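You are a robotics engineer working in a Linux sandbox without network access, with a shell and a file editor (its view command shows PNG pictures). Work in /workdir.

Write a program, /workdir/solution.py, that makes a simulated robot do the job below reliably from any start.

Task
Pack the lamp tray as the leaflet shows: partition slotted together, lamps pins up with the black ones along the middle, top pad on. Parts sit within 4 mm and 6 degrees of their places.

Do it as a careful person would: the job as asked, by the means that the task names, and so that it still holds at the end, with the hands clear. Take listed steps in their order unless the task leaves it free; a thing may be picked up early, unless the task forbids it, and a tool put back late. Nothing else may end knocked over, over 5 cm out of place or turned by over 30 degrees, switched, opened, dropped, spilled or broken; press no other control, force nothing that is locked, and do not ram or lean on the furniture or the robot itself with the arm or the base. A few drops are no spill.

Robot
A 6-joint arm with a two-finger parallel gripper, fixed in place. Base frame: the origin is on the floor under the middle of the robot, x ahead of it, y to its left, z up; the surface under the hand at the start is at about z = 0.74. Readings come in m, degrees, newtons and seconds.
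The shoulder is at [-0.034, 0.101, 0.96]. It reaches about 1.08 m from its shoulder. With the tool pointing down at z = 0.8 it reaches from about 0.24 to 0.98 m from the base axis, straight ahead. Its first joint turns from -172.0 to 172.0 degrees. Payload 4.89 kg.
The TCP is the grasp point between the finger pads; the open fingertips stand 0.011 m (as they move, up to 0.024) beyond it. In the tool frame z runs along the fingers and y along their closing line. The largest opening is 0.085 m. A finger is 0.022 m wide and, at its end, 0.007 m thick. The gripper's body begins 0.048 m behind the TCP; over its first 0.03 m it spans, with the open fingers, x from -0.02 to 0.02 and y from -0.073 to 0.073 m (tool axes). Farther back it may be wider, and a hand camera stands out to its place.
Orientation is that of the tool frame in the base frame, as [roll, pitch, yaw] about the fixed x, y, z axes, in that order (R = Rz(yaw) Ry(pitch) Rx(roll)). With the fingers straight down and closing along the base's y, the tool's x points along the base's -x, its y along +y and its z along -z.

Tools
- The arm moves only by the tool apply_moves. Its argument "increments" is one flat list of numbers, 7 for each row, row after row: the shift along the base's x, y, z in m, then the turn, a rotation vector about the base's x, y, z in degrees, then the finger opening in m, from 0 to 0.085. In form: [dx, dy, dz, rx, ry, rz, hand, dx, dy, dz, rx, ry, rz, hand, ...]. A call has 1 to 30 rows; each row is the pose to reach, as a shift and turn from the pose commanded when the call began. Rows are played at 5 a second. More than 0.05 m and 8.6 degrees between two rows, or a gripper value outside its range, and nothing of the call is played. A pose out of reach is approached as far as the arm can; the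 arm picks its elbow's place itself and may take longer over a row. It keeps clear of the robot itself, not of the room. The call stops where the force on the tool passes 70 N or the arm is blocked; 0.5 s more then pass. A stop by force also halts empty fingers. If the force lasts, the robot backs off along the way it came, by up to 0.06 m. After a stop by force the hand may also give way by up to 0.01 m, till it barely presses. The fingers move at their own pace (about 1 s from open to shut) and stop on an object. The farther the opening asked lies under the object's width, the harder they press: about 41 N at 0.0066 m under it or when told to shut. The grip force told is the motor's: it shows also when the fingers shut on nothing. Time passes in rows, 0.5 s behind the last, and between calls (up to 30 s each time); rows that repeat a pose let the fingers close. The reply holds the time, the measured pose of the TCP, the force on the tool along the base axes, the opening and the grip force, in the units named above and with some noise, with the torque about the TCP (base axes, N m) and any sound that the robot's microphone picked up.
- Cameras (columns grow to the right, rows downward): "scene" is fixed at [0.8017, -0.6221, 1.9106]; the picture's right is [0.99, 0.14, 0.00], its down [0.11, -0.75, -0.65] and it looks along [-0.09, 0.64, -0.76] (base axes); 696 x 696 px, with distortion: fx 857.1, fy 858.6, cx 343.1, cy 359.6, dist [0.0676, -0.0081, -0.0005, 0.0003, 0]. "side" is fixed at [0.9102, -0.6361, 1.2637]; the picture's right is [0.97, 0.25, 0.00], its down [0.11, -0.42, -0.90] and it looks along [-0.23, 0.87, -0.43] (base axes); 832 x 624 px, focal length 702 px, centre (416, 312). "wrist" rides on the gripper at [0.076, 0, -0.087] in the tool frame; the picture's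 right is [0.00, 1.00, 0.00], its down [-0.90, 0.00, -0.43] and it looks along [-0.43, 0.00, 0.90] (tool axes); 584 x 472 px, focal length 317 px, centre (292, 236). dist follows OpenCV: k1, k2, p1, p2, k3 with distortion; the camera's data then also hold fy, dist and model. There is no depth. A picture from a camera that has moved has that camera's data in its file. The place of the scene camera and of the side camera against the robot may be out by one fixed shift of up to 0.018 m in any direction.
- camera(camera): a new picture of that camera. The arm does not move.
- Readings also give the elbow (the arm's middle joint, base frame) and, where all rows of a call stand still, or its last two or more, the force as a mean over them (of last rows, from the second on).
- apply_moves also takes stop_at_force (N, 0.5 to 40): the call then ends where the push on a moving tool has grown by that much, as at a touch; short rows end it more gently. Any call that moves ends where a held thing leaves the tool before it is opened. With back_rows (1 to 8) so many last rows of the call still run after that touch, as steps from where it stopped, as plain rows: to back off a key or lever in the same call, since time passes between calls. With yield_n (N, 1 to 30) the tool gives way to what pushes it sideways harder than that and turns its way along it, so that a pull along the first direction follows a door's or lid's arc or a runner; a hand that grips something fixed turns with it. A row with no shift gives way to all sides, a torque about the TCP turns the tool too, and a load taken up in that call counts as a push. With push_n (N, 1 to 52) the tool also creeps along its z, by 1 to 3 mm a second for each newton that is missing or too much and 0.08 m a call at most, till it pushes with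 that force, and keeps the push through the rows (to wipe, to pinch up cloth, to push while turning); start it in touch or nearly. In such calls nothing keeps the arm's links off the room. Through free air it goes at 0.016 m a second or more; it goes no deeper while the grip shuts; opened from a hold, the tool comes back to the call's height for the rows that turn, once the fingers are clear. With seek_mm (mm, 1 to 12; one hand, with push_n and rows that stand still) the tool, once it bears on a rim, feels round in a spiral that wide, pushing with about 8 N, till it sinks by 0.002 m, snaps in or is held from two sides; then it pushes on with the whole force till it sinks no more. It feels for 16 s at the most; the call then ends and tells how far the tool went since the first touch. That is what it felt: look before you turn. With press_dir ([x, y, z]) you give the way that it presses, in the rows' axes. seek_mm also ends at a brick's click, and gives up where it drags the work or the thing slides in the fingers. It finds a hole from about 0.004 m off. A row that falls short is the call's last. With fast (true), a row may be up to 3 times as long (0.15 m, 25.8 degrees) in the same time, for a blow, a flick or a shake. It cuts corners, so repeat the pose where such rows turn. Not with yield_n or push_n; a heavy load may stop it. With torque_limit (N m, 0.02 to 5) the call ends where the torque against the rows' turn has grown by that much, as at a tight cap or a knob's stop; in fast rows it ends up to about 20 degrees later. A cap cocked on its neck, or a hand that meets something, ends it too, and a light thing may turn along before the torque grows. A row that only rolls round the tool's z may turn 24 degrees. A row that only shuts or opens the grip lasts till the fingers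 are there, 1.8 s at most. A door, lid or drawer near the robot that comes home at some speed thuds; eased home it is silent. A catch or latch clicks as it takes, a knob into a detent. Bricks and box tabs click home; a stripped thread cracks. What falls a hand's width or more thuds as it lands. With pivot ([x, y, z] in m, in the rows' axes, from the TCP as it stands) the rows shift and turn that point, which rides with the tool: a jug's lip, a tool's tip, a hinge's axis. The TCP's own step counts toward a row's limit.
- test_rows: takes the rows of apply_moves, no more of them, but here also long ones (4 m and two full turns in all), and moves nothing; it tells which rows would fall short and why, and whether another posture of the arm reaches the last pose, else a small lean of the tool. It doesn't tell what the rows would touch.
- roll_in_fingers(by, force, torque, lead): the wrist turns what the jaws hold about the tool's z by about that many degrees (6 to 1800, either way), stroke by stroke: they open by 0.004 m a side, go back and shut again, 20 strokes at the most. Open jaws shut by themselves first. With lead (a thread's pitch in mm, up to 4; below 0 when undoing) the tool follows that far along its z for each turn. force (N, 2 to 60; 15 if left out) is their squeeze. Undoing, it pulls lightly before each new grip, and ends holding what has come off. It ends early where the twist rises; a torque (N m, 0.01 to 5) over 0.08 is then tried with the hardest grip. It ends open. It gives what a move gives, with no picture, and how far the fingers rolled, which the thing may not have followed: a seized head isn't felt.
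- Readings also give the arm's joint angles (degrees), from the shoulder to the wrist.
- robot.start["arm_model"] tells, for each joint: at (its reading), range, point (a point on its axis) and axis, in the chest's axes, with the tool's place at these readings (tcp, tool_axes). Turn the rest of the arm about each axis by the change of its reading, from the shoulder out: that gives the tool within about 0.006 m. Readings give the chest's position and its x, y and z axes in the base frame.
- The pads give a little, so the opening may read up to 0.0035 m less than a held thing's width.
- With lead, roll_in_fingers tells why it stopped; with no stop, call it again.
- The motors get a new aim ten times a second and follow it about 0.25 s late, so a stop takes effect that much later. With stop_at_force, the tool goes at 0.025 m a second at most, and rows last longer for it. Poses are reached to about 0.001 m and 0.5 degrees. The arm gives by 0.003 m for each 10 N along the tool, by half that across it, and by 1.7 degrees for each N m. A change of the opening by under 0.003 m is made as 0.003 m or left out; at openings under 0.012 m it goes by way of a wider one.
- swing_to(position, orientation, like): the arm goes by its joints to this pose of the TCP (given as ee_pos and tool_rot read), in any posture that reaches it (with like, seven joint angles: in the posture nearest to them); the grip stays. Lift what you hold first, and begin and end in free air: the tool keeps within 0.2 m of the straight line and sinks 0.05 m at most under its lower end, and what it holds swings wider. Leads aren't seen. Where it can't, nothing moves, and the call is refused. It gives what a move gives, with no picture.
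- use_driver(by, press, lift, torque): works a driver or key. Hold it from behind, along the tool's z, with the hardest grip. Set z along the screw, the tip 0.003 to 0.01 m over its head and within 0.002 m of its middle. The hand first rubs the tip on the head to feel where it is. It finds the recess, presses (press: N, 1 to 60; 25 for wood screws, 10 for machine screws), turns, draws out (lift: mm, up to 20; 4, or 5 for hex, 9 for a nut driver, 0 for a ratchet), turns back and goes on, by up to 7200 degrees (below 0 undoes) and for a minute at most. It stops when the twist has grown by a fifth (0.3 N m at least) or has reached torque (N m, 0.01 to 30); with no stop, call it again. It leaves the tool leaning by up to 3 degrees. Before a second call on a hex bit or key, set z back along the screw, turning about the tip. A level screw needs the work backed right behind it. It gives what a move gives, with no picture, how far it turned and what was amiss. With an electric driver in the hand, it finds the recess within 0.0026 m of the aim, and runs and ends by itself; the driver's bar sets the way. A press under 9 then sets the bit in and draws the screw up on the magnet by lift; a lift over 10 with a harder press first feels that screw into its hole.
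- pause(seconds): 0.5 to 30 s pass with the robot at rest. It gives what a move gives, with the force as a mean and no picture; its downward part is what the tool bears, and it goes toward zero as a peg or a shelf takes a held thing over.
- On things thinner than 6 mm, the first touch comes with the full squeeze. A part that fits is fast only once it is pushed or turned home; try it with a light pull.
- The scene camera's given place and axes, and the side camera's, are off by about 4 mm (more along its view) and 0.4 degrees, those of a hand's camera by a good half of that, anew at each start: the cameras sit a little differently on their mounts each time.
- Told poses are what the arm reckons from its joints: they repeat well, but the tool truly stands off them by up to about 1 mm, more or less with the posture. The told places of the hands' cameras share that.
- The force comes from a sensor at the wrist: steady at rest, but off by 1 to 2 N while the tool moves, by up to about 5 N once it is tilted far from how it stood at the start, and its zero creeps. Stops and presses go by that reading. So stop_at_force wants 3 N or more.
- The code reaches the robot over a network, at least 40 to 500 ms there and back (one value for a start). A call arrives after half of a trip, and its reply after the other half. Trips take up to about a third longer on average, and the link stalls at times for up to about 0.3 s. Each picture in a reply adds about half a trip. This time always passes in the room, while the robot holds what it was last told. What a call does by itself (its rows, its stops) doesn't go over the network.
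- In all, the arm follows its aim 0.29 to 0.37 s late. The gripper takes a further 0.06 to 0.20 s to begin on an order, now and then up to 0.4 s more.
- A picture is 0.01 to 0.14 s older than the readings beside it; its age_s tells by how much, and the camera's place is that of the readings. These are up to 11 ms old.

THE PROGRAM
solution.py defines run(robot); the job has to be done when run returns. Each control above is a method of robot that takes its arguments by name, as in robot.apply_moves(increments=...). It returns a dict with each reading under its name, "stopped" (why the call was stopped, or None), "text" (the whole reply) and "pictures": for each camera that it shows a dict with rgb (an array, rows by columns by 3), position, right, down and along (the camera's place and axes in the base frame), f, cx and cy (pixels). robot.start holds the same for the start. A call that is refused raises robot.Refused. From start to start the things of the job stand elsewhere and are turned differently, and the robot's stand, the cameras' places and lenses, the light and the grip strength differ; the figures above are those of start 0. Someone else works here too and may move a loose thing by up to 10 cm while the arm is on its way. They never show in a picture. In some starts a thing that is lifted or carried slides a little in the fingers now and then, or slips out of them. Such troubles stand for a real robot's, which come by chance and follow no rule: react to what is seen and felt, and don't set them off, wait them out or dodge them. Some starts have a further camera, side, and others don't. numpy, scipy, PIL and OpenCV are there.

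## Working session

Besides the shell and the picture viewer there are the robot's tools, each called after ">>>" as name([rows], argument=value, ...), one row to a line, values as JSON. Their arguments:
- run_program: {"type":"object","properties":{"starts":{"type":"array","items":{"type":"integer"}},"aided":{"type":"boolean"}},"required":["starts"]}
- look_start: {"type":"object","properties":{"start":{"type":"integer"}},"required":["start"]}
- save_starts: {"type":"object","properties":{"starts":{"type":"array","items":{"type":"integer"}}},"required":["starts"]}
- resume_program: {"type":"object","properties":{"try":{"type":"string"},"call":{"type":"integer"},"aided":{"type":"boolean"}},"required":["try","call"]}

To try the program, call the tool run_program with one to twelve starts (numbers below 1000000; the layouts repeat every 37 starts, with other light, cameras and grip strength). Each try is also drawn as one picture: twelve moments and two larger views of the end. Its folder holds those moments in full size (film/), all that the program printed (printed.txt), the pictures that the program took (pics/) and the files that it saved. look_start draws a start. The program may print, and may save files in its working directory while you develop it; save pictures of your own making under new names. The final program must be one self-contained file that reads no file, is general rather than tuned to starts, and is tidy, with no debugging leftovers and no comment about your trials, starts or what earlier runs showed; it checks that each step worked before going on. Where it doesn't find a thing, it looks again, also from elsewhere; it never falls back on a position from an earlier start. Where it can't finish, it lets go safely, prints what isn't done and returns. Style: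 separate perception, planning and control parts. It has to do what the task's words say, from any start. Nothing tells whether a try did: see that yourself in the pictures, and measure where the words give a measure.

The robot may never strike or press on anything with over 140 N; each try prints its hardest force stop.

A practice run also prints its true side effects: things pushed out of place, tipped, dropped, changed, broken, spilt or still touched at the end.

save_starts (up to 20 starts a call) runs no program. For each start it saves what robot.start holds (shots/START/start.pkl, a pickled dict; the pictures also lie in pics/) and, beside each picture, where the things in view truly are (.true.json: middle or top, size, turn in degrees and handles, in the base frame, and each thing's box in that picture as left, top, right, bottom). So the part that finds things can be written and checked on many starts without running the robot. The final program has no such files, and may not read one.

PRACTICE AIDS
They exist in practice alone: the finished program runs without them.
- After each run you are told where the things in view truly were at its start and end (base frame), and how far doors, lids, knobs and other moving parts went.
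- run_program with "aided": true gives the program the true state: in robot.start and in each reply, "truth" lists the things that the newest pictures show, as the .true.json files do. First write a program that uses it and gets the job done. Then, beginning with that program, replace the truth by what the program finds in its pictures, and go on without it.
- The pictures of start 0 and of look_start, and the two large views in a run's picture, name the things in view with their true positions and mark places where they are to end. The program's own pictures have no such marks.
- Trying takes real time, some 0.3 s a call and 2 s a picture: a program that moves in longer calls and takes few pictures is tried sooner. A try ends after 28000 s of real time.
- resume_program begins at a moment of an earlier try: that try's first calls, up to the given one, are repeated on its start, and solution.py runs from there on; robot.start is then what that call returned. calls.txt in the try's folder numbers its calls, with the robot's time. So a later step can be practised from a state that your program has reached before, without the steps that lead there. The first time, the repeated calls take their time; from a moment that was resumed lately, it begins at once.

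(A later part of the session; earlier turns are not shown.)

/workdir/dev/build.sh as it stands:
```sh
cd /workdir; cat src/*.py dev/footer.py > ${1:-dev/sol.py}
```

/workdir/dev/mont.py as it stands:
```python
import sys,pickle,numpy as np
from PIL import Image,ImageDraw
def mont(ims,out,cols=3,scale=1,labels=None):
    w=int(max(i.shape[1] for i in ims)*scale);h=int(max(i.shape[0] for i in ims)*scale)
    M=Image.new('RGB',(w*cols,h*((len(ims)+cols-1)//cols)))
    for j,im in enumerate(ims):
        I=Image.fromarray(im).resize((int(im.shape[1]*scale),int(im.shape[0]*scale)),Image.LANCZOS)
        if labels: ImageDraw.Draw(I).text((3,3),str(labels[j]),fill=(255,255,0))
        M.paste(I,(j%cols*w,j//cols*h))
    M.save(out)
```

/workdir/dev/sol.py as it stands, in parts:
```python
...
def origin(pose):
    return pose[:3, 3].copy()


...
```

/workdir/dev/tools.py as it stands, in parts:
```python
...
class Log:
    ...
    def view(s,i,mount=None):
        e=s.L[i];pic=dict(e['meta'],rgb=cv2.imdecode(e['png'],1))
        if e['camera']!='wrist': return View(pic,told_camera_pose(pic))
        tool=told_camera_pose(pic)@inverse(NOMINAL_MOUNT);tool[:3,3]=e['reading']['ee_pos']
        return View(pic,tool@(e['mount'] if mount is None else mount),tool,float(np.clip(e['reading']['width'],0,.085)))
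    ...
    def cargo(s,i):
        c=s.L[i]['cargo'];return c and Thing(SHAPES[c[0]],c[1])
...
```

View /workdir/v/a.png

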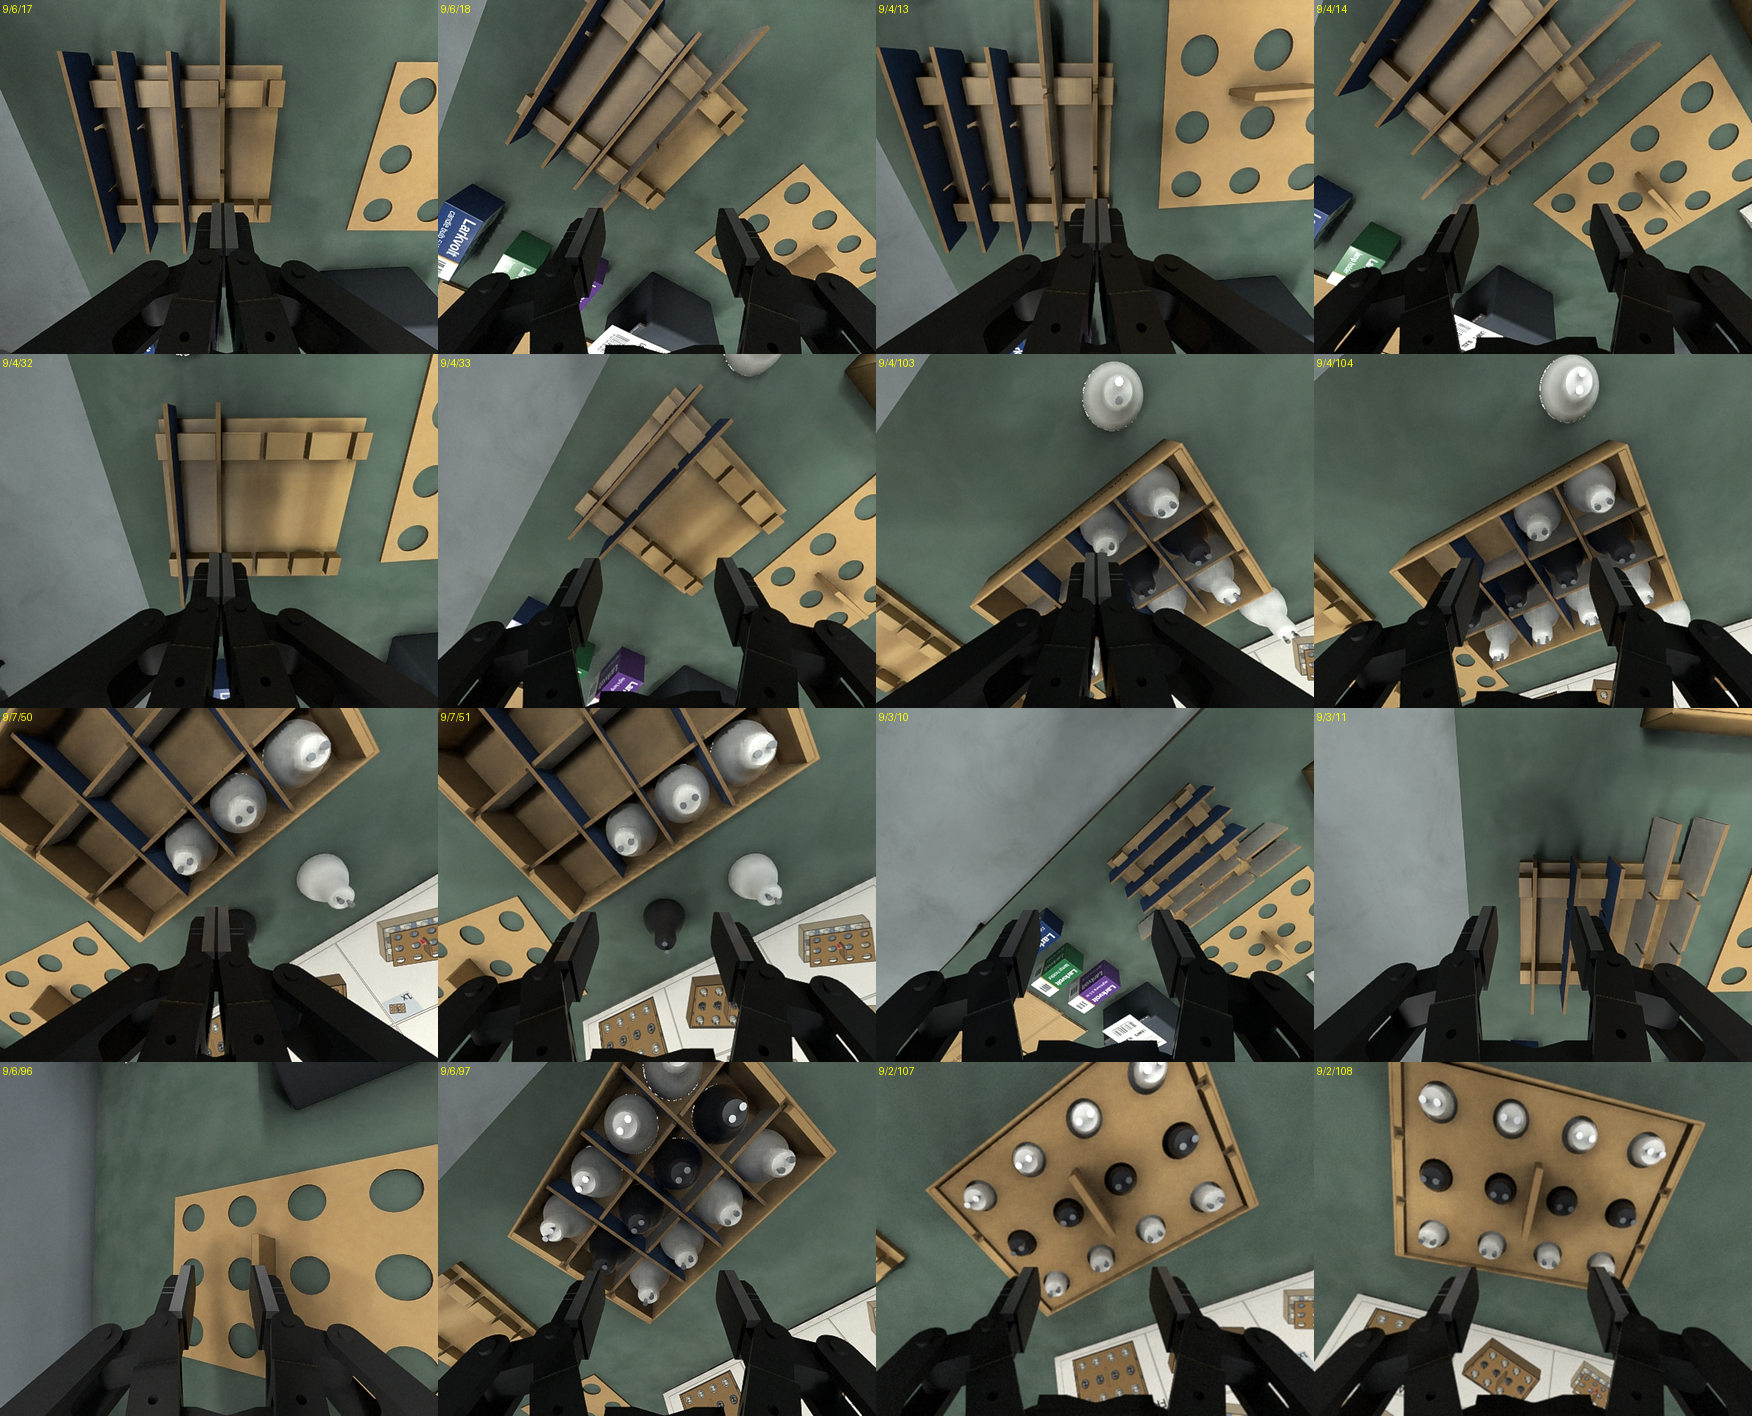

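```bash
cd /workdir && cat > dev/drops.py <<'E'
import sys
from tools import *
for d in sorted(glob.glob('/workdir/runs/%03d_start*'%int(sys.argv[1]))):
    L=Log(int(sys.argv[1]),d.split('start')[1]);txt=open(d+'/printed.txt').read()
    for m in re.finditer(r'SLIPPED ([a-z ]+) \[(\S+) (\S+) (\S+) .*\nPIC (\d+)',txt):
        i=int(m[5]);j=max(k for k in range(i) if not L.cargo(k));a=L.L[j]['truth'];b=L.L[i+1]['truth'];tool=np.array([float(m[k]) for k in(2,3,4)])
        print(d[-12:],i,m[1],'pick above',np.round(origin(L.view(j).tool)*1e3),'stop',tool)
        for t in b or []:
            if not any(t['name']==u['name'] and np.linalg.norm(np.array(t['centre'])-u['centre'])<.002 for u in a) and np.linalg.norm(np.array(t['centre'])*1e3-tool)<300: print('     new',t['name'],t['centre'],t['yaw'],t['tilt'])
E
python3 dev/drops.py 9; python3 dev/drops.py 8; grep -A12 'SLIPPED white lamp \[' runs/009_start[47]/printed.txt | grep -v 'PIC\|tray\|packed' | cut -c1-150;  grep -B8 'SLIPPED white lamp \[' runs/009_start[47]/printed.txt | grep 'lamp \['| cut -c1-150; sed -n 200,206p runs/009_start7/calls.txt
```

```text
s/009_start2 67 black lamp pick above [454. 246. 860.] stop [453.7 246.4 827.9]
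s/009_start4 13 long strip pick above [964. -63. 846.] stop [964.8 -62.5 866. ]
s/009_start4 32 short strip pick above [ 884. -125.  847.] stop [ 883.7 -125.2  865.9]
s/009_start4 103 white lamp pick above [372. 329. 859.] stop [706.  166.  883.6]
     new white spot lamp [0.616, 0.175, 0.769] 8.0 0
s/009_start6 17 long strip pick above [ 936. -127.  847.] stop [ 935.7 -127.4  866.7]
s/009_start7 50 white lamp pick above [645. 403. 862.] stop [783.  150.5 885.1]
s/008_start6 66 black lamp pick above [735. 543. 860.] stop [734.8 542.4 877.5]
     new black spot lamp [0.725, 0.53, 0.769] -112.0 0
runs/009_start4/printed.txt:    SLIPPED white lamp [706.0 166.0 883.6 | 5.8 -179.9 -0.2]
--
runs/009_start7/printed.txt:    SLIPPED white lamp [783.0 150.5 885.1 | -7.8 179.5 0.3]
runs/009_start4/printed.txt-    packed white lamp [-0.8 -1.5 0.0 | 0.0 0.0 177.0] 0.6544
runs/009_start4/printed.txt-    lamp [371.7 328.0 738.8 | 0.0 0.0 0.0] [371.5 328.0 738.8 | 0.0 0.0 168.0] 0.6189
runs/009_start4/printed.txt:    SLIPPED white lamp [706.0 166.0 883.6 | 5.8 -179.9 -0.2]
runs/009_start7/printed.txt-    packed white lamp [-0.7 -0.8 0.0 | 0.0 0.0 0.0] 0.5971
runs/009_start7/printed.txt-    lamp [645.4 402.8 740.4 | 0.0 0.0 0.0] [645.4 402.8 740.4 | 0.0 0.0 81.0] 0.7356
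runs/009_start7/printed.txt:    SLIPPED white lamp [783.0 150.5 885.1 | -7.8 179.5 0.3]
200 458.0 s apply_moves
201 459.6 s apply_moves
202 462.0 s apply_moves
203 464.3 s apply_moves
204 467.1 s apply_moves
205 468.4 s pause
206 468.8 s camera
```

```bash
cd /workdir && wc -l src/*.py dev/footer.py && cat dev/build.sh
```

```text
  317 src/a_parts.py
  436 src/b_perception.py
  306 src/c_planning.py
  111 src/d_control.py
  407 src/e_job.py
   59 dev/footer.py
 1636 total
cd /workdir; cat src/*.py dev/footer.py > ${1:-dev/sol.py}
```

```bash
cd /workdir && cat src/a_parts.py src/c_planning.py
```

```text
"""Pack the lamp tray: slot the partition together, fill the cells, lay the top pad on.

The file has five parts: the shapes of the things, perception, planning, control and the job.
Poses are 4 x 4 matrices in the base frame, lengths are metres and angles are degrees.
"""
import functools
import itertools
from dataclasses import dataclass

import cv2
import numpy as np
from scipy.optimize import least_squares
from scipy.spatial.transform import Rotation

# ======================================================================================
# Poses and the shapes of the things
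# ======================================================================================

X, Y, Z = np.eye(3)


def shift(x=0.0, y=0.0, z=0.0):
    pose = np.eye(4)
    pose[:3, 3] = x, y, z
    return pose


def turn(rotation_vector):
    pose = np.eye(4)
    pose[:3, :3] = Rotation.from_rotvec(rotation_vector, degrees=True).as_matrix()
    return pose


def upright(position, yaw=0.0):
    return shift(*position) @ turn(Z * yaw)


def inverse(pose):
    return np.linalg.inv(pose)


def place(pose, points):
    return np.asarray(points, float) @ pose[:3, :3].T + pose[:3, 3]


def origin(pose):
    return pose[:3, 3].copy()


def bearing(vector):
    return float(np.degrees(np.arctan2(vector[1], vector[0])))


def yaw_of(pose):
    return bearing(pose[:3, 0])


def lean_of(pose):
    """Angle between a thing's own z and the vertical."""
    return float(np.degrees(np.arccos(np.clip(pose[2, 2], -1, 1))))


def rotation_between(start, end):
    return Rotation.from_matrix(end[:3, :3] @ start[:3, :3].T).as_rotvec(degrees=True)


def distance(a, b):
    return float(np.linalg.norm(a[:3, 3] - b[:3, 3]))


def wrap(angle, period=360.0):
    return (angle + period / 2) % period - period / 2


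def unit(vectors):
    return vectors / (np.linalg.norm(vectors, axis=-1, keepdims=True) + 1e-12)


def box(xs, ys, zs):
    return np.sort(np.array([xs, ys, zs], float), axis=1).T


def corners(limits):
    return np.array(list(itertools.product(*limits.T)))


def segment(start, end, outward, spacing=0.004):
    """Samples of a straight edge: rows of point, tangent and the way out of its bright face."""
    start, end = np.array(start, float), np.array(end, float)
    count = max(1, round(np.linalg.norm(end - start) / spacing))
    share = (np.arange(count)[:, None] + 0.5) / count
    directions = np.tile(np.r_[unit(end - start), outward], (count, 1))
    return np.hstack([start + share * (end - start), directions])


def ring(centre, radius, count):
    angles = np.arange(count) * 2 * np.pi / count
    return np.array(centre, float) + radius * np.c_[np.cos(angles), np.sin(angles), 0 * angles]


def fill(solid):
    """Points throughout a convex piece that is given by its corners."""
    pairs = itertools.permutations(np.unique(solid, axis=0), 2)
    points = [a + share * (b - a) for a, b in pairs for share in (0.0, 0.25, 0.5)]
    return np.unique(np.round(points, 6), axis=0)


def rays_hit(limits, eye, points):
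    """Which of the sight lines from the eye to the points pass through a box."""
    rays = points - eye
    rays = np.where(np.abs(rays) < 1e-12, 1e-12, rays)
    first, second = (limits[0] - eye) / rays, (limits[1] - eye) / rays
    enter, leave = np.minimum(first, second).max(1), np.maximum(first, second).min(1)
    return (enter < leave) & (leave > 0) & (enter < 0.995)


PITCH = 0.057
CELL_COLUMNS = PITCH * np.array([-1.5, -0.5, 0.5, 1.5])
CELL_ROWS = PITCH * np.array([-1.0, 0.0, 1.0])


class Shape:
    """A rigid thing in its own frame: its edges for fitting, its boxes for hiding and clearance."""

    channel = "warm"
    edges = np.zeros((0, 9))
    boxes = ()

    def hull(self):
        """Points along the edges of its boxes."""
        return np.vstack([fill(corners(limits)) for limits in self.boxes])

    def outline(self, eye):
        return self.edges[~self.hides(eye, self.edges[:, :3], margin=-0.0002)]

    def hides(self, eye, points, margin=0.001):
        hidden = np.zeros(len(points), bool)
        for limits in self.boxes:
            hidden |= rays_hit(limits + [[-margin], [margin]], eye, points)
        return hidden


class Tray(Shape):
    """Origin under the middle, x along the long sides."""

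    name = "tray"
    OUTER, INNER = (0.1219, 0.0874), (0.113, 0.0846)
    HEIGHT, FLOOR = 0.048, 0.005

    def __init__(self):
        (length, width), (inner_length, inner_width), top = self.OUTER, self.INNER, self.HEIGHT
        edges, self.boxes = [], []
        for side in (1, -1):
            for y, outward in ((width, Y), (inner_width, -Y)):
                edges.append(segment((-0.11, side * y, top), (0.11, side * y, top), side * outward))
            end, liner = side * length, side * inner_length
            edges.append(segment((end, -0.085, top), (end, 0.085, top), side * X, 0.003))
            for low, high in ((-0.082, -0.035), (-0.022, 0.022), (0.035, 0.082)):
                edges.append(segment((liner, low, top), (liner, high, top), -side * X, 0.003))
            self.boxes.append(box((-length, length), (side * inner_width, side * width), (0, top)))
            self.boxes.append(box((liner, end), (-width, width), (0, top)))
        self.edges = np.vstack(edges)


class Strip(Shape):
    """Origin under the middle, x along the strip. Long ones are slotted from above."""

    HEIGHT, THICKNESS, MOUTH = 0.036, 0.003, 0.004

    def __init__(self, name, length, top_slots):
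        self.name, self.length, self.top_slots = name, length, top_slots
        half, face, top = length / 2, self.THICKNESS / 2, self.HEIGHT
        self.boxes = [box((-half, half), (-face, face), (0, top))]
        stops = sorted([-half, half] + [x + s * self.MOUTH for x in top_slots for s in (1, -1)])
        self.marks = np.array(stops)
        edges = []
        for side in (1, -1):
            for low, high in zip(stops[::2], stops[1::2]):
                edges.append(segment((low + 0.002, side * face, top),
                                     (high - 0.002, side * face, top), side * Y))
            edges.append(segment((side * half, -0.0004, top), (side * half, 0.0004, top),
                                 side * X, 0.0002))
        self.edges = np.vstack(edges)


class Pad(Shape):
    """Origin under the middle, x along the long sides; the tab stands across them."""

    name = "top pad"
    HALF, THICKNESS, HOLE = (0.1116, 0.0833), 0.003, 0.0145
    TAB = box((-0.0025, 0.0025), (-0.03, 0.03), (0.003, 0.038))

    def __init__(self):
        (length, width), top = self.HALF, self.THICKNESS
        self.holes = np.array([(x, y, top) for x in CELL_COLUMNS for y in CELL_ROWS])
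        self.boxes = [box((-length, length), (-width, width), (0, top)), self.TAB]
        edges = []
        for side in (1, -1):
            edges.append(segment((-0.108, side * width, top), (0.108, side * width, top), side * Y))
            edges.append(segment((side * length, -0.08, top), (side * length, 0.08, top), side * X))
        spokes = ring((0, 0, 0), 1.0, 20)
        for hole in self.holes:
            edges.append(np.hstack([hole + self.HOLE * spokes, np.cross(Z, spokes), -spokes]))
        self.edges = np.vstack(edges)

    def hides(self, eye, points, margin=0.001):
        plate, tab = (rays_hit(b + [[-margin], [margin]], eye, points) for b in self.boxes)
        rays = points - eye
        crossing = eye + rays * ((self.THICKNESS - eye[2]) / (rays[:, 2] + 1e-12))[:, None]
        to_hole = np.linalg.norm(crossing[:, None] - self.holes, axis=2).min(1)
        return tab | (plate & (to_hole > self.HOLE - 3 * margin))


class Lamp(Shape):
    """Origin in the middle of the lens, z toward the pins, x through both pins."""

    RADIUS, HEIGHT, NECK_RADIUS, NECK_FOOT = 0.025, 0.059, 0.0109, 0.033
    PIN_OFFSET, PIN_RADIUS = 0.005, 0.0025
    BELL = ((0.025, 0.0015), (0.0249, 0.005), (0.024, 0.0095), (0.0228, 0.014), (0.0202, 0.019),
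            (0.0179, 0.0235), (0.011, 0.033))
    NECK = ((0.0112, 0.033), (0.011, 0.0485), (0.0085, 0.052))

    def __init__(self, colour):
        self.name, self.colour, self.channel = colour + " lamp", colour, colour
        self.boxes = [box((-0.022, 0.022), (-0.022, 0.022), (0, 0.022)),
                      box((-0.011, 0.011), (-0.011, 0.011), (0.022, self.HEIGHT))]
        self.solids = [np.vstack([ring((0, 0, z), r, 72) for r, z in profile])
                       for profile in (self.BELL, self.NECK)]

    def outline(self, eye):
        """The silhouette: the hulls of bell and neck, each where the other does not cover it."""
        sight = unit(0.025 * Z - eye)
        across = unit(np.cross(sight, X if abs(sight[0]) < 0.7 else Y))
        axes = np.array([across, np.cross(sight, across)])

        def flatten(points):
            rays = points - eye
            return (1000 * (rays @ axes.T) / (rays @ sight)[:, None]).astype(np.float32)

        hulls = [solid[cv2.convexHull(flatten(solid), returnPoints=False)[:, 0]]
                 for solid in self.solids]
        samples = []
        for hull, other in zip(hulls, hulls[::-1]):
            loop = np.vstack([hull, hull[:1]])
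            run = np.r_[0, np.cumsum(np.linalg.norm(np.diff(loop, axis=0), axis=1))]
            stations = np.arange(0, run[-1] - 0.0005, 0.002)
            here, ahead = (np.c_[[np.interp(stations + d, run, c) for c in loop.T]].T
                           for d in (0, 0.0005))
            cover = flatten(other)
            free = [cv2.pointPolygonTest(cover, tuple(map(float, p)), True) < -5
                    for p in flatten(here)]
            outward = unit(here - hull.mean(0))
            samples.append(np.hstack([here, unit(ahead - here), outward])[free])
        return np.vstack(samples)


class Rack(Shape):
    """The strips' rack; the strips run along its x, side by side."""

    name = "rack"
    FLOOR = 0.008
    boxes = (box((-0.07, 0.07), (-0.085, 0.085), (0, 0.021)),)


class Leaflet(Shape):
    """Origin in the middle of the lower edge, z up the leaning sheet; it is given a wide berth."""

    name = "leaflet"
    WIDTH, RUN, RISE = 0.42, 0.148, 0.262
    LEAN = turn(-X * np.degrees(np.arctan2(RUN, RISE)))
    boxes = (box((-0.225, 0.225), (-0.012, 0.2), (-0.1, 0.315)),)


@dataclass(eq=False)
class Thing:
    shape: Shape
    pose: np.ndarray


TRAY, PAD, RACK, LEAFLET = Tray(), Pad(), Rack(), Leaflet()
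LONG_STRIP = Strip("long strip", 0.236, (-PITCH, 0.0, PITCH))
SHORT_STRIP = Strip("short strip", 0.167, ())
LAMPS = {colour: Lamp(colour) for colour in ("white", "black")}
RACK_ORDER = tuple(zip([SHORT_STRIP] * 3 + [LONG_STRIP] * 2, 0.034 * np.arange(-2, 3)))

FULL_OPENING, FINGER_WIDTH = 0.085, 0.022


def finger_reach(opening):
    """How far the fingertips stand beyond the TCP; they swing on links as they close."""
    link, pivot = 0.057, 0.0052

    def rise(width):
        return np.sqrt(link ** 2 - (width / 2 - pivot) ** 2)

    return 0.0105 + rise(opening) - rise(FULL_OPENING)


def gripper_solids(opening):
    """Convex pieces of the gripper, as corner points in the tool frame."""
    tip, gap = finger_reach(opening), opening / 2
    solids = [corners(box((-0.03, 0.03), (-0.04, 0.04), (-0.08, -0.066))),
              corners(box((-0.019, 0.019), (-0.04, 0.04), (-0.07, -0.048)))]
    for side in (1, -1):
        def slab(half_width, inner, outer, z):
            return corners(box((-half_width, half_width), (side * inner, side * outer), (z, z)))

        pad_root = slab(0.011, gap, gap + 0.008, tip - 0.038)
        solids.append(np.vstack([slab(0.011, gap, gap + 0.007, tip), pad_root]))
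        solids.append(np.vstack([slab(0.007, gap, gap + 0.013, tip - 0.01),
                                 slab(0.007, gap, gap + 0.016, tip - 0.04)]))
        solids.append(np.vstack([slab(0.018, gap + 0.0005, gap + 0.017, tip - 0.04),
                                 slab(0.018, 0.006, 0.03, -0.075)]))
        solids.append(np.vstack([slab(0.014, gap + 0.003, gap + 0.031, tip - 0.037),
                                 slab(0.014, 0.025, 0.073, -0.07)]))
    return solids


# ======================================================================================
# Planning
# ======================================================================================

FINGERS_DOWN = np.diag([-1.0, 1.0, -1.0, 1.0])
LIFT = 0.08


@dataclass(frozen=True, eq=False)
class Slot:
    """A part's place in the tray's frame, whose y points away from the robot."""

    shape: Shape
    pose: np.ndarray

    def holds(self, pose):
        """Whether a pose in the tray's frame is well within the tolerance, either way round."""
        error = inverse(self.pose) @ pose
        return (np.linalg.norm(error[:2, 3]) < 0.003 and error[2, 3] < 0.002
                and lean_of(error) < 2.0 and abs(wrap(yaw_of(error), 180)) < 4.0)


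def packing_order():
    """The leaflet's steps: long strips, short strips, three rows of lamps, pad."""
    floor = TRAY.FLOOR
    slots = [Slot(LONG_STRIP, shift(0, side * PITCH / 2, floor)) for side in (1, -1)]
    slots += [Slot(SHORT_STRIP, upright((x, 0, floor), 90)) for x in (0, -PITCH, PITCH)]
    for y, colour in zip(CELL_ROWS[::-1], ("white", "black", "white")):
        slots += [Slot(LAMPS[colour], shift(x, y, floor)) for x in CELL_COLUMNS]
    return slots + [Slot(PAD, shift(z=floor + Strip.HEIGHT))]


class Bench:
    """Where everything was last seen."""

    def __init__(self, height):
        self.height = height
        self.tray = self.rack = self.leaflet = None
        self.loose, self.packed = [], []

    @property
    def racked(self):
        """The strips that belong in the rack still, with their sideways offsets in it."""
        return RACK_ORDER[:max(0, len(RACK_ORDER) - len(self.packed))]

    def contents(self):
        return [Thing(slot.shape, self.tray.pose @ slot.pose) for slot in self.packed]

    def things(self, but=None):
        everything = [self.tray, self.rack, self.leaflet] + self.contents() + self.loose
        return [thing for thing in everything if thing is not None and thing is not but]

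    def of_shape(self, shape):
        return [thing for thing in self.loose if thing.shape is shape]

    def move_tray(self, pose):
        """Record a new pose of the tray, the same way round as before."""
        if self.tray is not None and abs(wrap(yaw_of(pose) - yaw_of(self.tray.pose))) > 90:
            pose = pose @ turn(Z * 180)
        self.tray = Thing(TRAY, pose)

    def forget_lamps(self, pose, radius):
        self.loose = [thing for thing in self.loose
                      if not isinstance(thing.shape, Lamp) or distance(thing.pose, pose) > radius]

    def taken(self, point):
        """Whether the tray, the rack or the leaflet stands on a point of the bench."""
        fixtures = [thing for thing in (self.rack, self.leaflet) if thing is not None]
        in_tray = np.all(np.abs(place(inverse(self.tray.pose), point)[:2]) < TRAY.OUTER)
        return in_tray or clearance(np.array([point + 0.01 * Z]), 0.0, fixtures) < 0


def hand_pose(position, heading, tilt=0.0):
    """The tool with its camera looking along a heading and its fingers tilted that way."""
    return upright(position, heading) @ turn(-tilt * Y) @ FINGERS_DOWN


def raised(pose, height):
    return shift(z=height) @ pose


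@functools.lru_cache
def gripper_points(opening):
    return np.vstack([fill(solid) for solid in gripper_solids(opening)])


def clearance(points, radii, things):
    """The least gap between some balls and the boxes of some things."""
    least = 0.1
    for thing in things:
        local = place(inverse(thing.pose), points)
        for low, high in thing.shape.boxes:
            outside = np.maximum(low - local, local - high)
            gaps = np.linalg.norm(np.maximum(outside, 0), axis=1) + np.minimum(outside.max(1), 0)
            least = min(least, (gaps - radii).min())
    return least


@dataclass
class Posture:
    swing: float
    roll: float
    stretch: float
    joints: np.ndarray


class Arm:
    """The arm's postures in closed form, with its sizes read from the arm model."""

    ROLL_LIMIT, LEAST_STRETCH, STRETCH_SPARE = 168.0, 0.16, 0.006
    JOINT_RADIUS, COLUMN_RADIUS = 0.06, 0.14
    BODY = np.array([(0.076, 0.0, -0.095, 0.033), (0.045, 0.0, -0.11, 0.025),
                     (0.0, 0.0, -0.11, 0.045), (0.0, 0.0, -0.15, 0.045), (0.0, 0.0, -0.19, 0.045)])

    def __init__(self, start):
        model, chest = start["arm_model"], np.array(start["chest position"])
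        self.base, shoulder, _, elbow, wrist, knuckle, _ = chest + model["point"]
        across, forward, down = (np.array(model["axis"][k]) for k in (1, 5, 6))
        tcp = chest + model["tcp"]
        self.hand = (tcp - knuckle) @ down
        centre = tcp - self.hand * down
        self.offset = (centre - self.base) @ across
        self.link = abs((centre - wrist) @ forward)
        self.length = sum(np.linalg.norm(np.cross(end - begin, across))
                          for begin, end in ((shoulder, elbow), (elbow, wrist)))

    def outward(self, position):
        return unit((position - self.base) * (1, 1, 0))

    def stations(self, height):
        """Points that cover the bench within reach, the middle ones first."""
        return np.array([place(upright((*self.base[:2], height), swing), (radius, 0, 0))
                         for swing in (20, 42, -2, -24, 62) for radius in (0.65, 0.47, 0.3, 0.83, 1.0)])

    def posture(self, tool):
        back, down = -tool[:3, 0], tool[:3, 2]
        centre = origin(tool) - self.hand * down
        radius = max(np.linalg.norm((centre - self.base)[:2]), self.offset)
        swing = bearing(centre - self.base) - np.degrees(np.arcsin(self.offset / radius))
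        across = turn(Z * swing)[:3, 1]
        forward = unit(np.cross(down, across))
        knuckle = centre - self.link * forward
        wrist = knuckle - self.offset * across
        roll = np.degrees(np.arctan2(np.cross(forward, back) @ down, forward @ back))
        return Posture(swing, roll, np.linalg.norm(wrist - self.base),
                       np.array([centre, knuckle, wrist]))

    def reaches(self, tool):
        posture = self.posture(tool)
        return (self.LEAST_STRETCH < posture.stretch < self.length - self.STRETCH_SPARE
                and abs(posture.roll) < self.ROLL_LIMIT)

    def drawn_in(self, tool):
        """The pose itself, or the nearest one toward the base that the arm can stretch to."""
        while self.posture(tool).stretch > self.length - self.STRETCH_SPARE:
            tool = shift(*(-0.002 * self.outward(origin(tool)))) @ tool
        return tool

    def clearance(self, tool, opening, things, floor, cargo=None):
        """The least gap of the hand, the wrist and what is carried to things and to the bench."""
        points = gripper_points(opening)
        if cargo is not None:
            points = np.vstack([points, place(cargo.pose, cargo.shape.hull)])
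        radii = np.r_[np.zeros(len(points)), self.BODY[:, 3], [self.JOINT_RADIUS] * 3]
        points = np.vstack([place(tool, np.vstack([points, self.BODY[:, :3]])),
                            self.posture(tool).joints])
        above_bench = (points[:, 2] - 1.5 * radii).min() - floor
        off_column = (np.linalg.norm((points - self.base)[:-2, :2], axis=1) - radii[:-2]).min()
        return min(clearance(points, radii, things), above_bench, off_column - self.COLUMN_RADIUS)

    def _split(self, tool):
        """Position, swing from the vertical, and heading as the last joint's range has it."""
        down = tool[:3, 2]
        swing = unit(np.cross(down, Z)) * np.degrees(np.arccos(np.clip(-down[2], -1, 1)))
        posture = self.posture(tool)
        about = posture.swing - posture.roll
        heading = about + wrap(bearing(-(turn(-swing) @ tool)[:3, 0]) - about)
        return np.r_[origin(tool), swing, heading]

    def path(self, stops, step=0.04, step_angle=7.5):
        """Rows through some poses, easing in and out, within the arm's reach and range."""
        keys = np.array([self._split(tool) for tool in stops])
        legs = np.diff(keys, axis=0)
        rows = np.maximum(np.linalg.norm(legs[:, :3], axis=1) / step,
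                          (np.linalg.norm(legs[:, 3:6], axis=1) + np.abs(legs[:, 6])) / step_angle)
        run = np.r_[0, np.cumsum(rows + 1e-6)]
        pace = np.r_[0.4, np.ones(int(run[-1])), 0.7, 0.3]
        stations = np.cumsum(pace) / pace.sum() * run[-1]
        keys = np.array([np.interp(stations, run, column) for column in keys.T]).T
        return [self.drawn_in(shift(*key[:3]) @ turn(key[3:6]) @ hand_pose((0, 0, 0), key[6]))
                for key in keys]

    def route(self, start, goal, opening, bench, cargo=None):
        """A path that keeps off everything, by a higher and nearer way if need be."""
        things = bench.things()

        def gap(tool):
            return self.clearance(tool, opening, things, bench.height, cargo)

        wanted = min(0.012, gap(start) - 0.002, gap(goal) - 0.002)
        routes = []
        for rise, retreat in ((0, 0), (0.03, 0), (0.05, 0.06), (0.1, 0.12)):
            detours = [shift(*(rise * Z - retreat * self.outward(origin(end)))) @ end
                       for end in (start, goal)]
            rows = self.path([start, *detours, goal])
            routes.append((min(map(gap, rows)), rows))
            if routes[-1][0] >= wanted:
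                break
        return max(routes, key=lambda route: route[0])[1]

    def viewpoint(self, target, heading, span, slant, opening, bench, tilt=0.0, cargo=None):
        """A free pose whose camera sees the target from span away, slant off the fingers' line."""
        sight = span * np.array([-np.sin(np.radians(slant)), 0, np.cos(np.radians(slant))])
        stand_off = shift(*-(origin(NOMINAL_MOUNT) + sight))
        things = bench.things()
        options = itertools.product(range(-180, 180, 15), range(0, 46, 5), (0, 0.03, 0.06, 0.12))
        for veer, lean, rise in sorted(options, key=lambda o: abs(o[0]) / 3 + o[1] + 300 * o[2]):
            tool = raised(hand_pose(target, heading + veer, tilt + lean) @ stand_off, rise)
            if self.reaches(tool) and self.clearance(tool, opening, things, bench.height, cargo) > 0.01:
                return tool
        return self.drawn_in(hand_pose(target + 0.25 * Z, bearing(self.outward(target))))


@dataclass(frozen=True)
class Hold:
    """How a kind of part is handled."""

    height: float  # of the fingertips on the part
    width: float  # of the part between them
    approach: float  # opening to come down with
    release: float  # opening to leave with
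    tolerance: float  # of the aim above the slot
    snug: float  # the last stretch into the slot, which may need a push
    slack: float  # how far short it may land, having slid in the fingers
    headings: tuple
    slides: tuple = (0.0,)
    leans: tuple = (0,)


HOLDS = {
    Strip: Hold(0.015, 0.003, 0.018, 0.014, 0.0004, 0.031, 0.023, (0, 180)),
    Lamp: Hold(0.0365, 0.0218, 0.034, 0.029, 0.0007, 0.0, 0.016, tuple(range(0, 360, 15))),
    Pad: Hold(0.016, 0.005, 0.03, 0.013, 0.0005, 0.0, 0.005, (90, 270), (0.0, -0.02, 0.02),
              tuple(range(-32, 33, 4))),
}
AIM_OFFSETS = 0.001 * np.array([(0, 0, 0), (0, 0, 0), (1, 0, 0), (-1, 0, 0), (0, 1, 0), (0, -1, 0)])
TILTS = range(-36, 37, 4)


def hold_of(shape):
    return HOLDS[type(shape)]


def grip_on(shape, heading, tilt, slide=0.0, lean=0.0):
    """The tool's pose in a part's frame, with the fingertips' lower corner at the hold's height."""
    hold = hold_of(shape)
    tip = shift(slide, 0, hold.height + FINGER_WIDTH / 2 * abs(np.sin(np.radians(tilt))))
    hand = hand_pose((0, 0, 0), 0, tilt) @ shift(z=-finger_reach(hold.width))
    return turn(Z * heading) @ tip @ turn(X * lean) @ hand


@dataclass
class Transfer:
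    """The tool's pose in the part's frame as it takes the part and as it carries it.

    The two differ for a part that only a leaning hand reaches: it swings into line when lifted.
    The seat is the slot, either way round.
    """

    take: np.ndarray
    grip: np.ndarray
    seat: np.ndarray


def workable(arm, tool):
    return arm.reaches(tool) and arm.reaches(raised(tool, LIFT / 2))


def plan_transfer(arm, bench, part, slot, tool):
    """The most upright grip that takes a part from its place to its slot, or None."""
    hold = hold_of(part.shape)
    at_pick, at_slot = bench.things(but=part), bench.things()
    roll_now = arm.posture(tool).roll

    def awkwardness(option):
        tilt, slide, lean = option
        return np.hypot(tilt, 1.5 * lean) + 400 * abs(slide) + (6 if lean else 0)

    for tilt, slide, lean in sorted(itertools.product(TILTS, hold.slides, hold.leans), key=awkwardness):
        options = []
        for heading, flip in itertools.product(hold.headings, (0, 180)):
            transfer = Transfer(grip_on(part.shape, heading, tilt, slide, lean),
                                grip_on(part.shape, heading, tilt, slide), slot.pose @ turn(Z * flip))
            pick, put = part.pose @ transfer.take, bench.tray.pose @ transfer.seat @ transfer.grip
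            if workable(arm, pick) and workable(arm, put):
                gap = min(arm.clearance(put, hold.release, at_slot, bench.height),
                          arm.clearance(pick, hold.approach, at_pick, bench.height))
                first, second = arm.posture(pick).roll, arm.posture(put).roll
                turning = abs(first - roll_now) + abs(second - first) + abs(second)
                if gap > 0.0005:
                    options.append((turning - 100000 * min(gap, 0.003), transfer))
        if options:
            return min(options, key=lambda option: option[0])[1]
    return None
```

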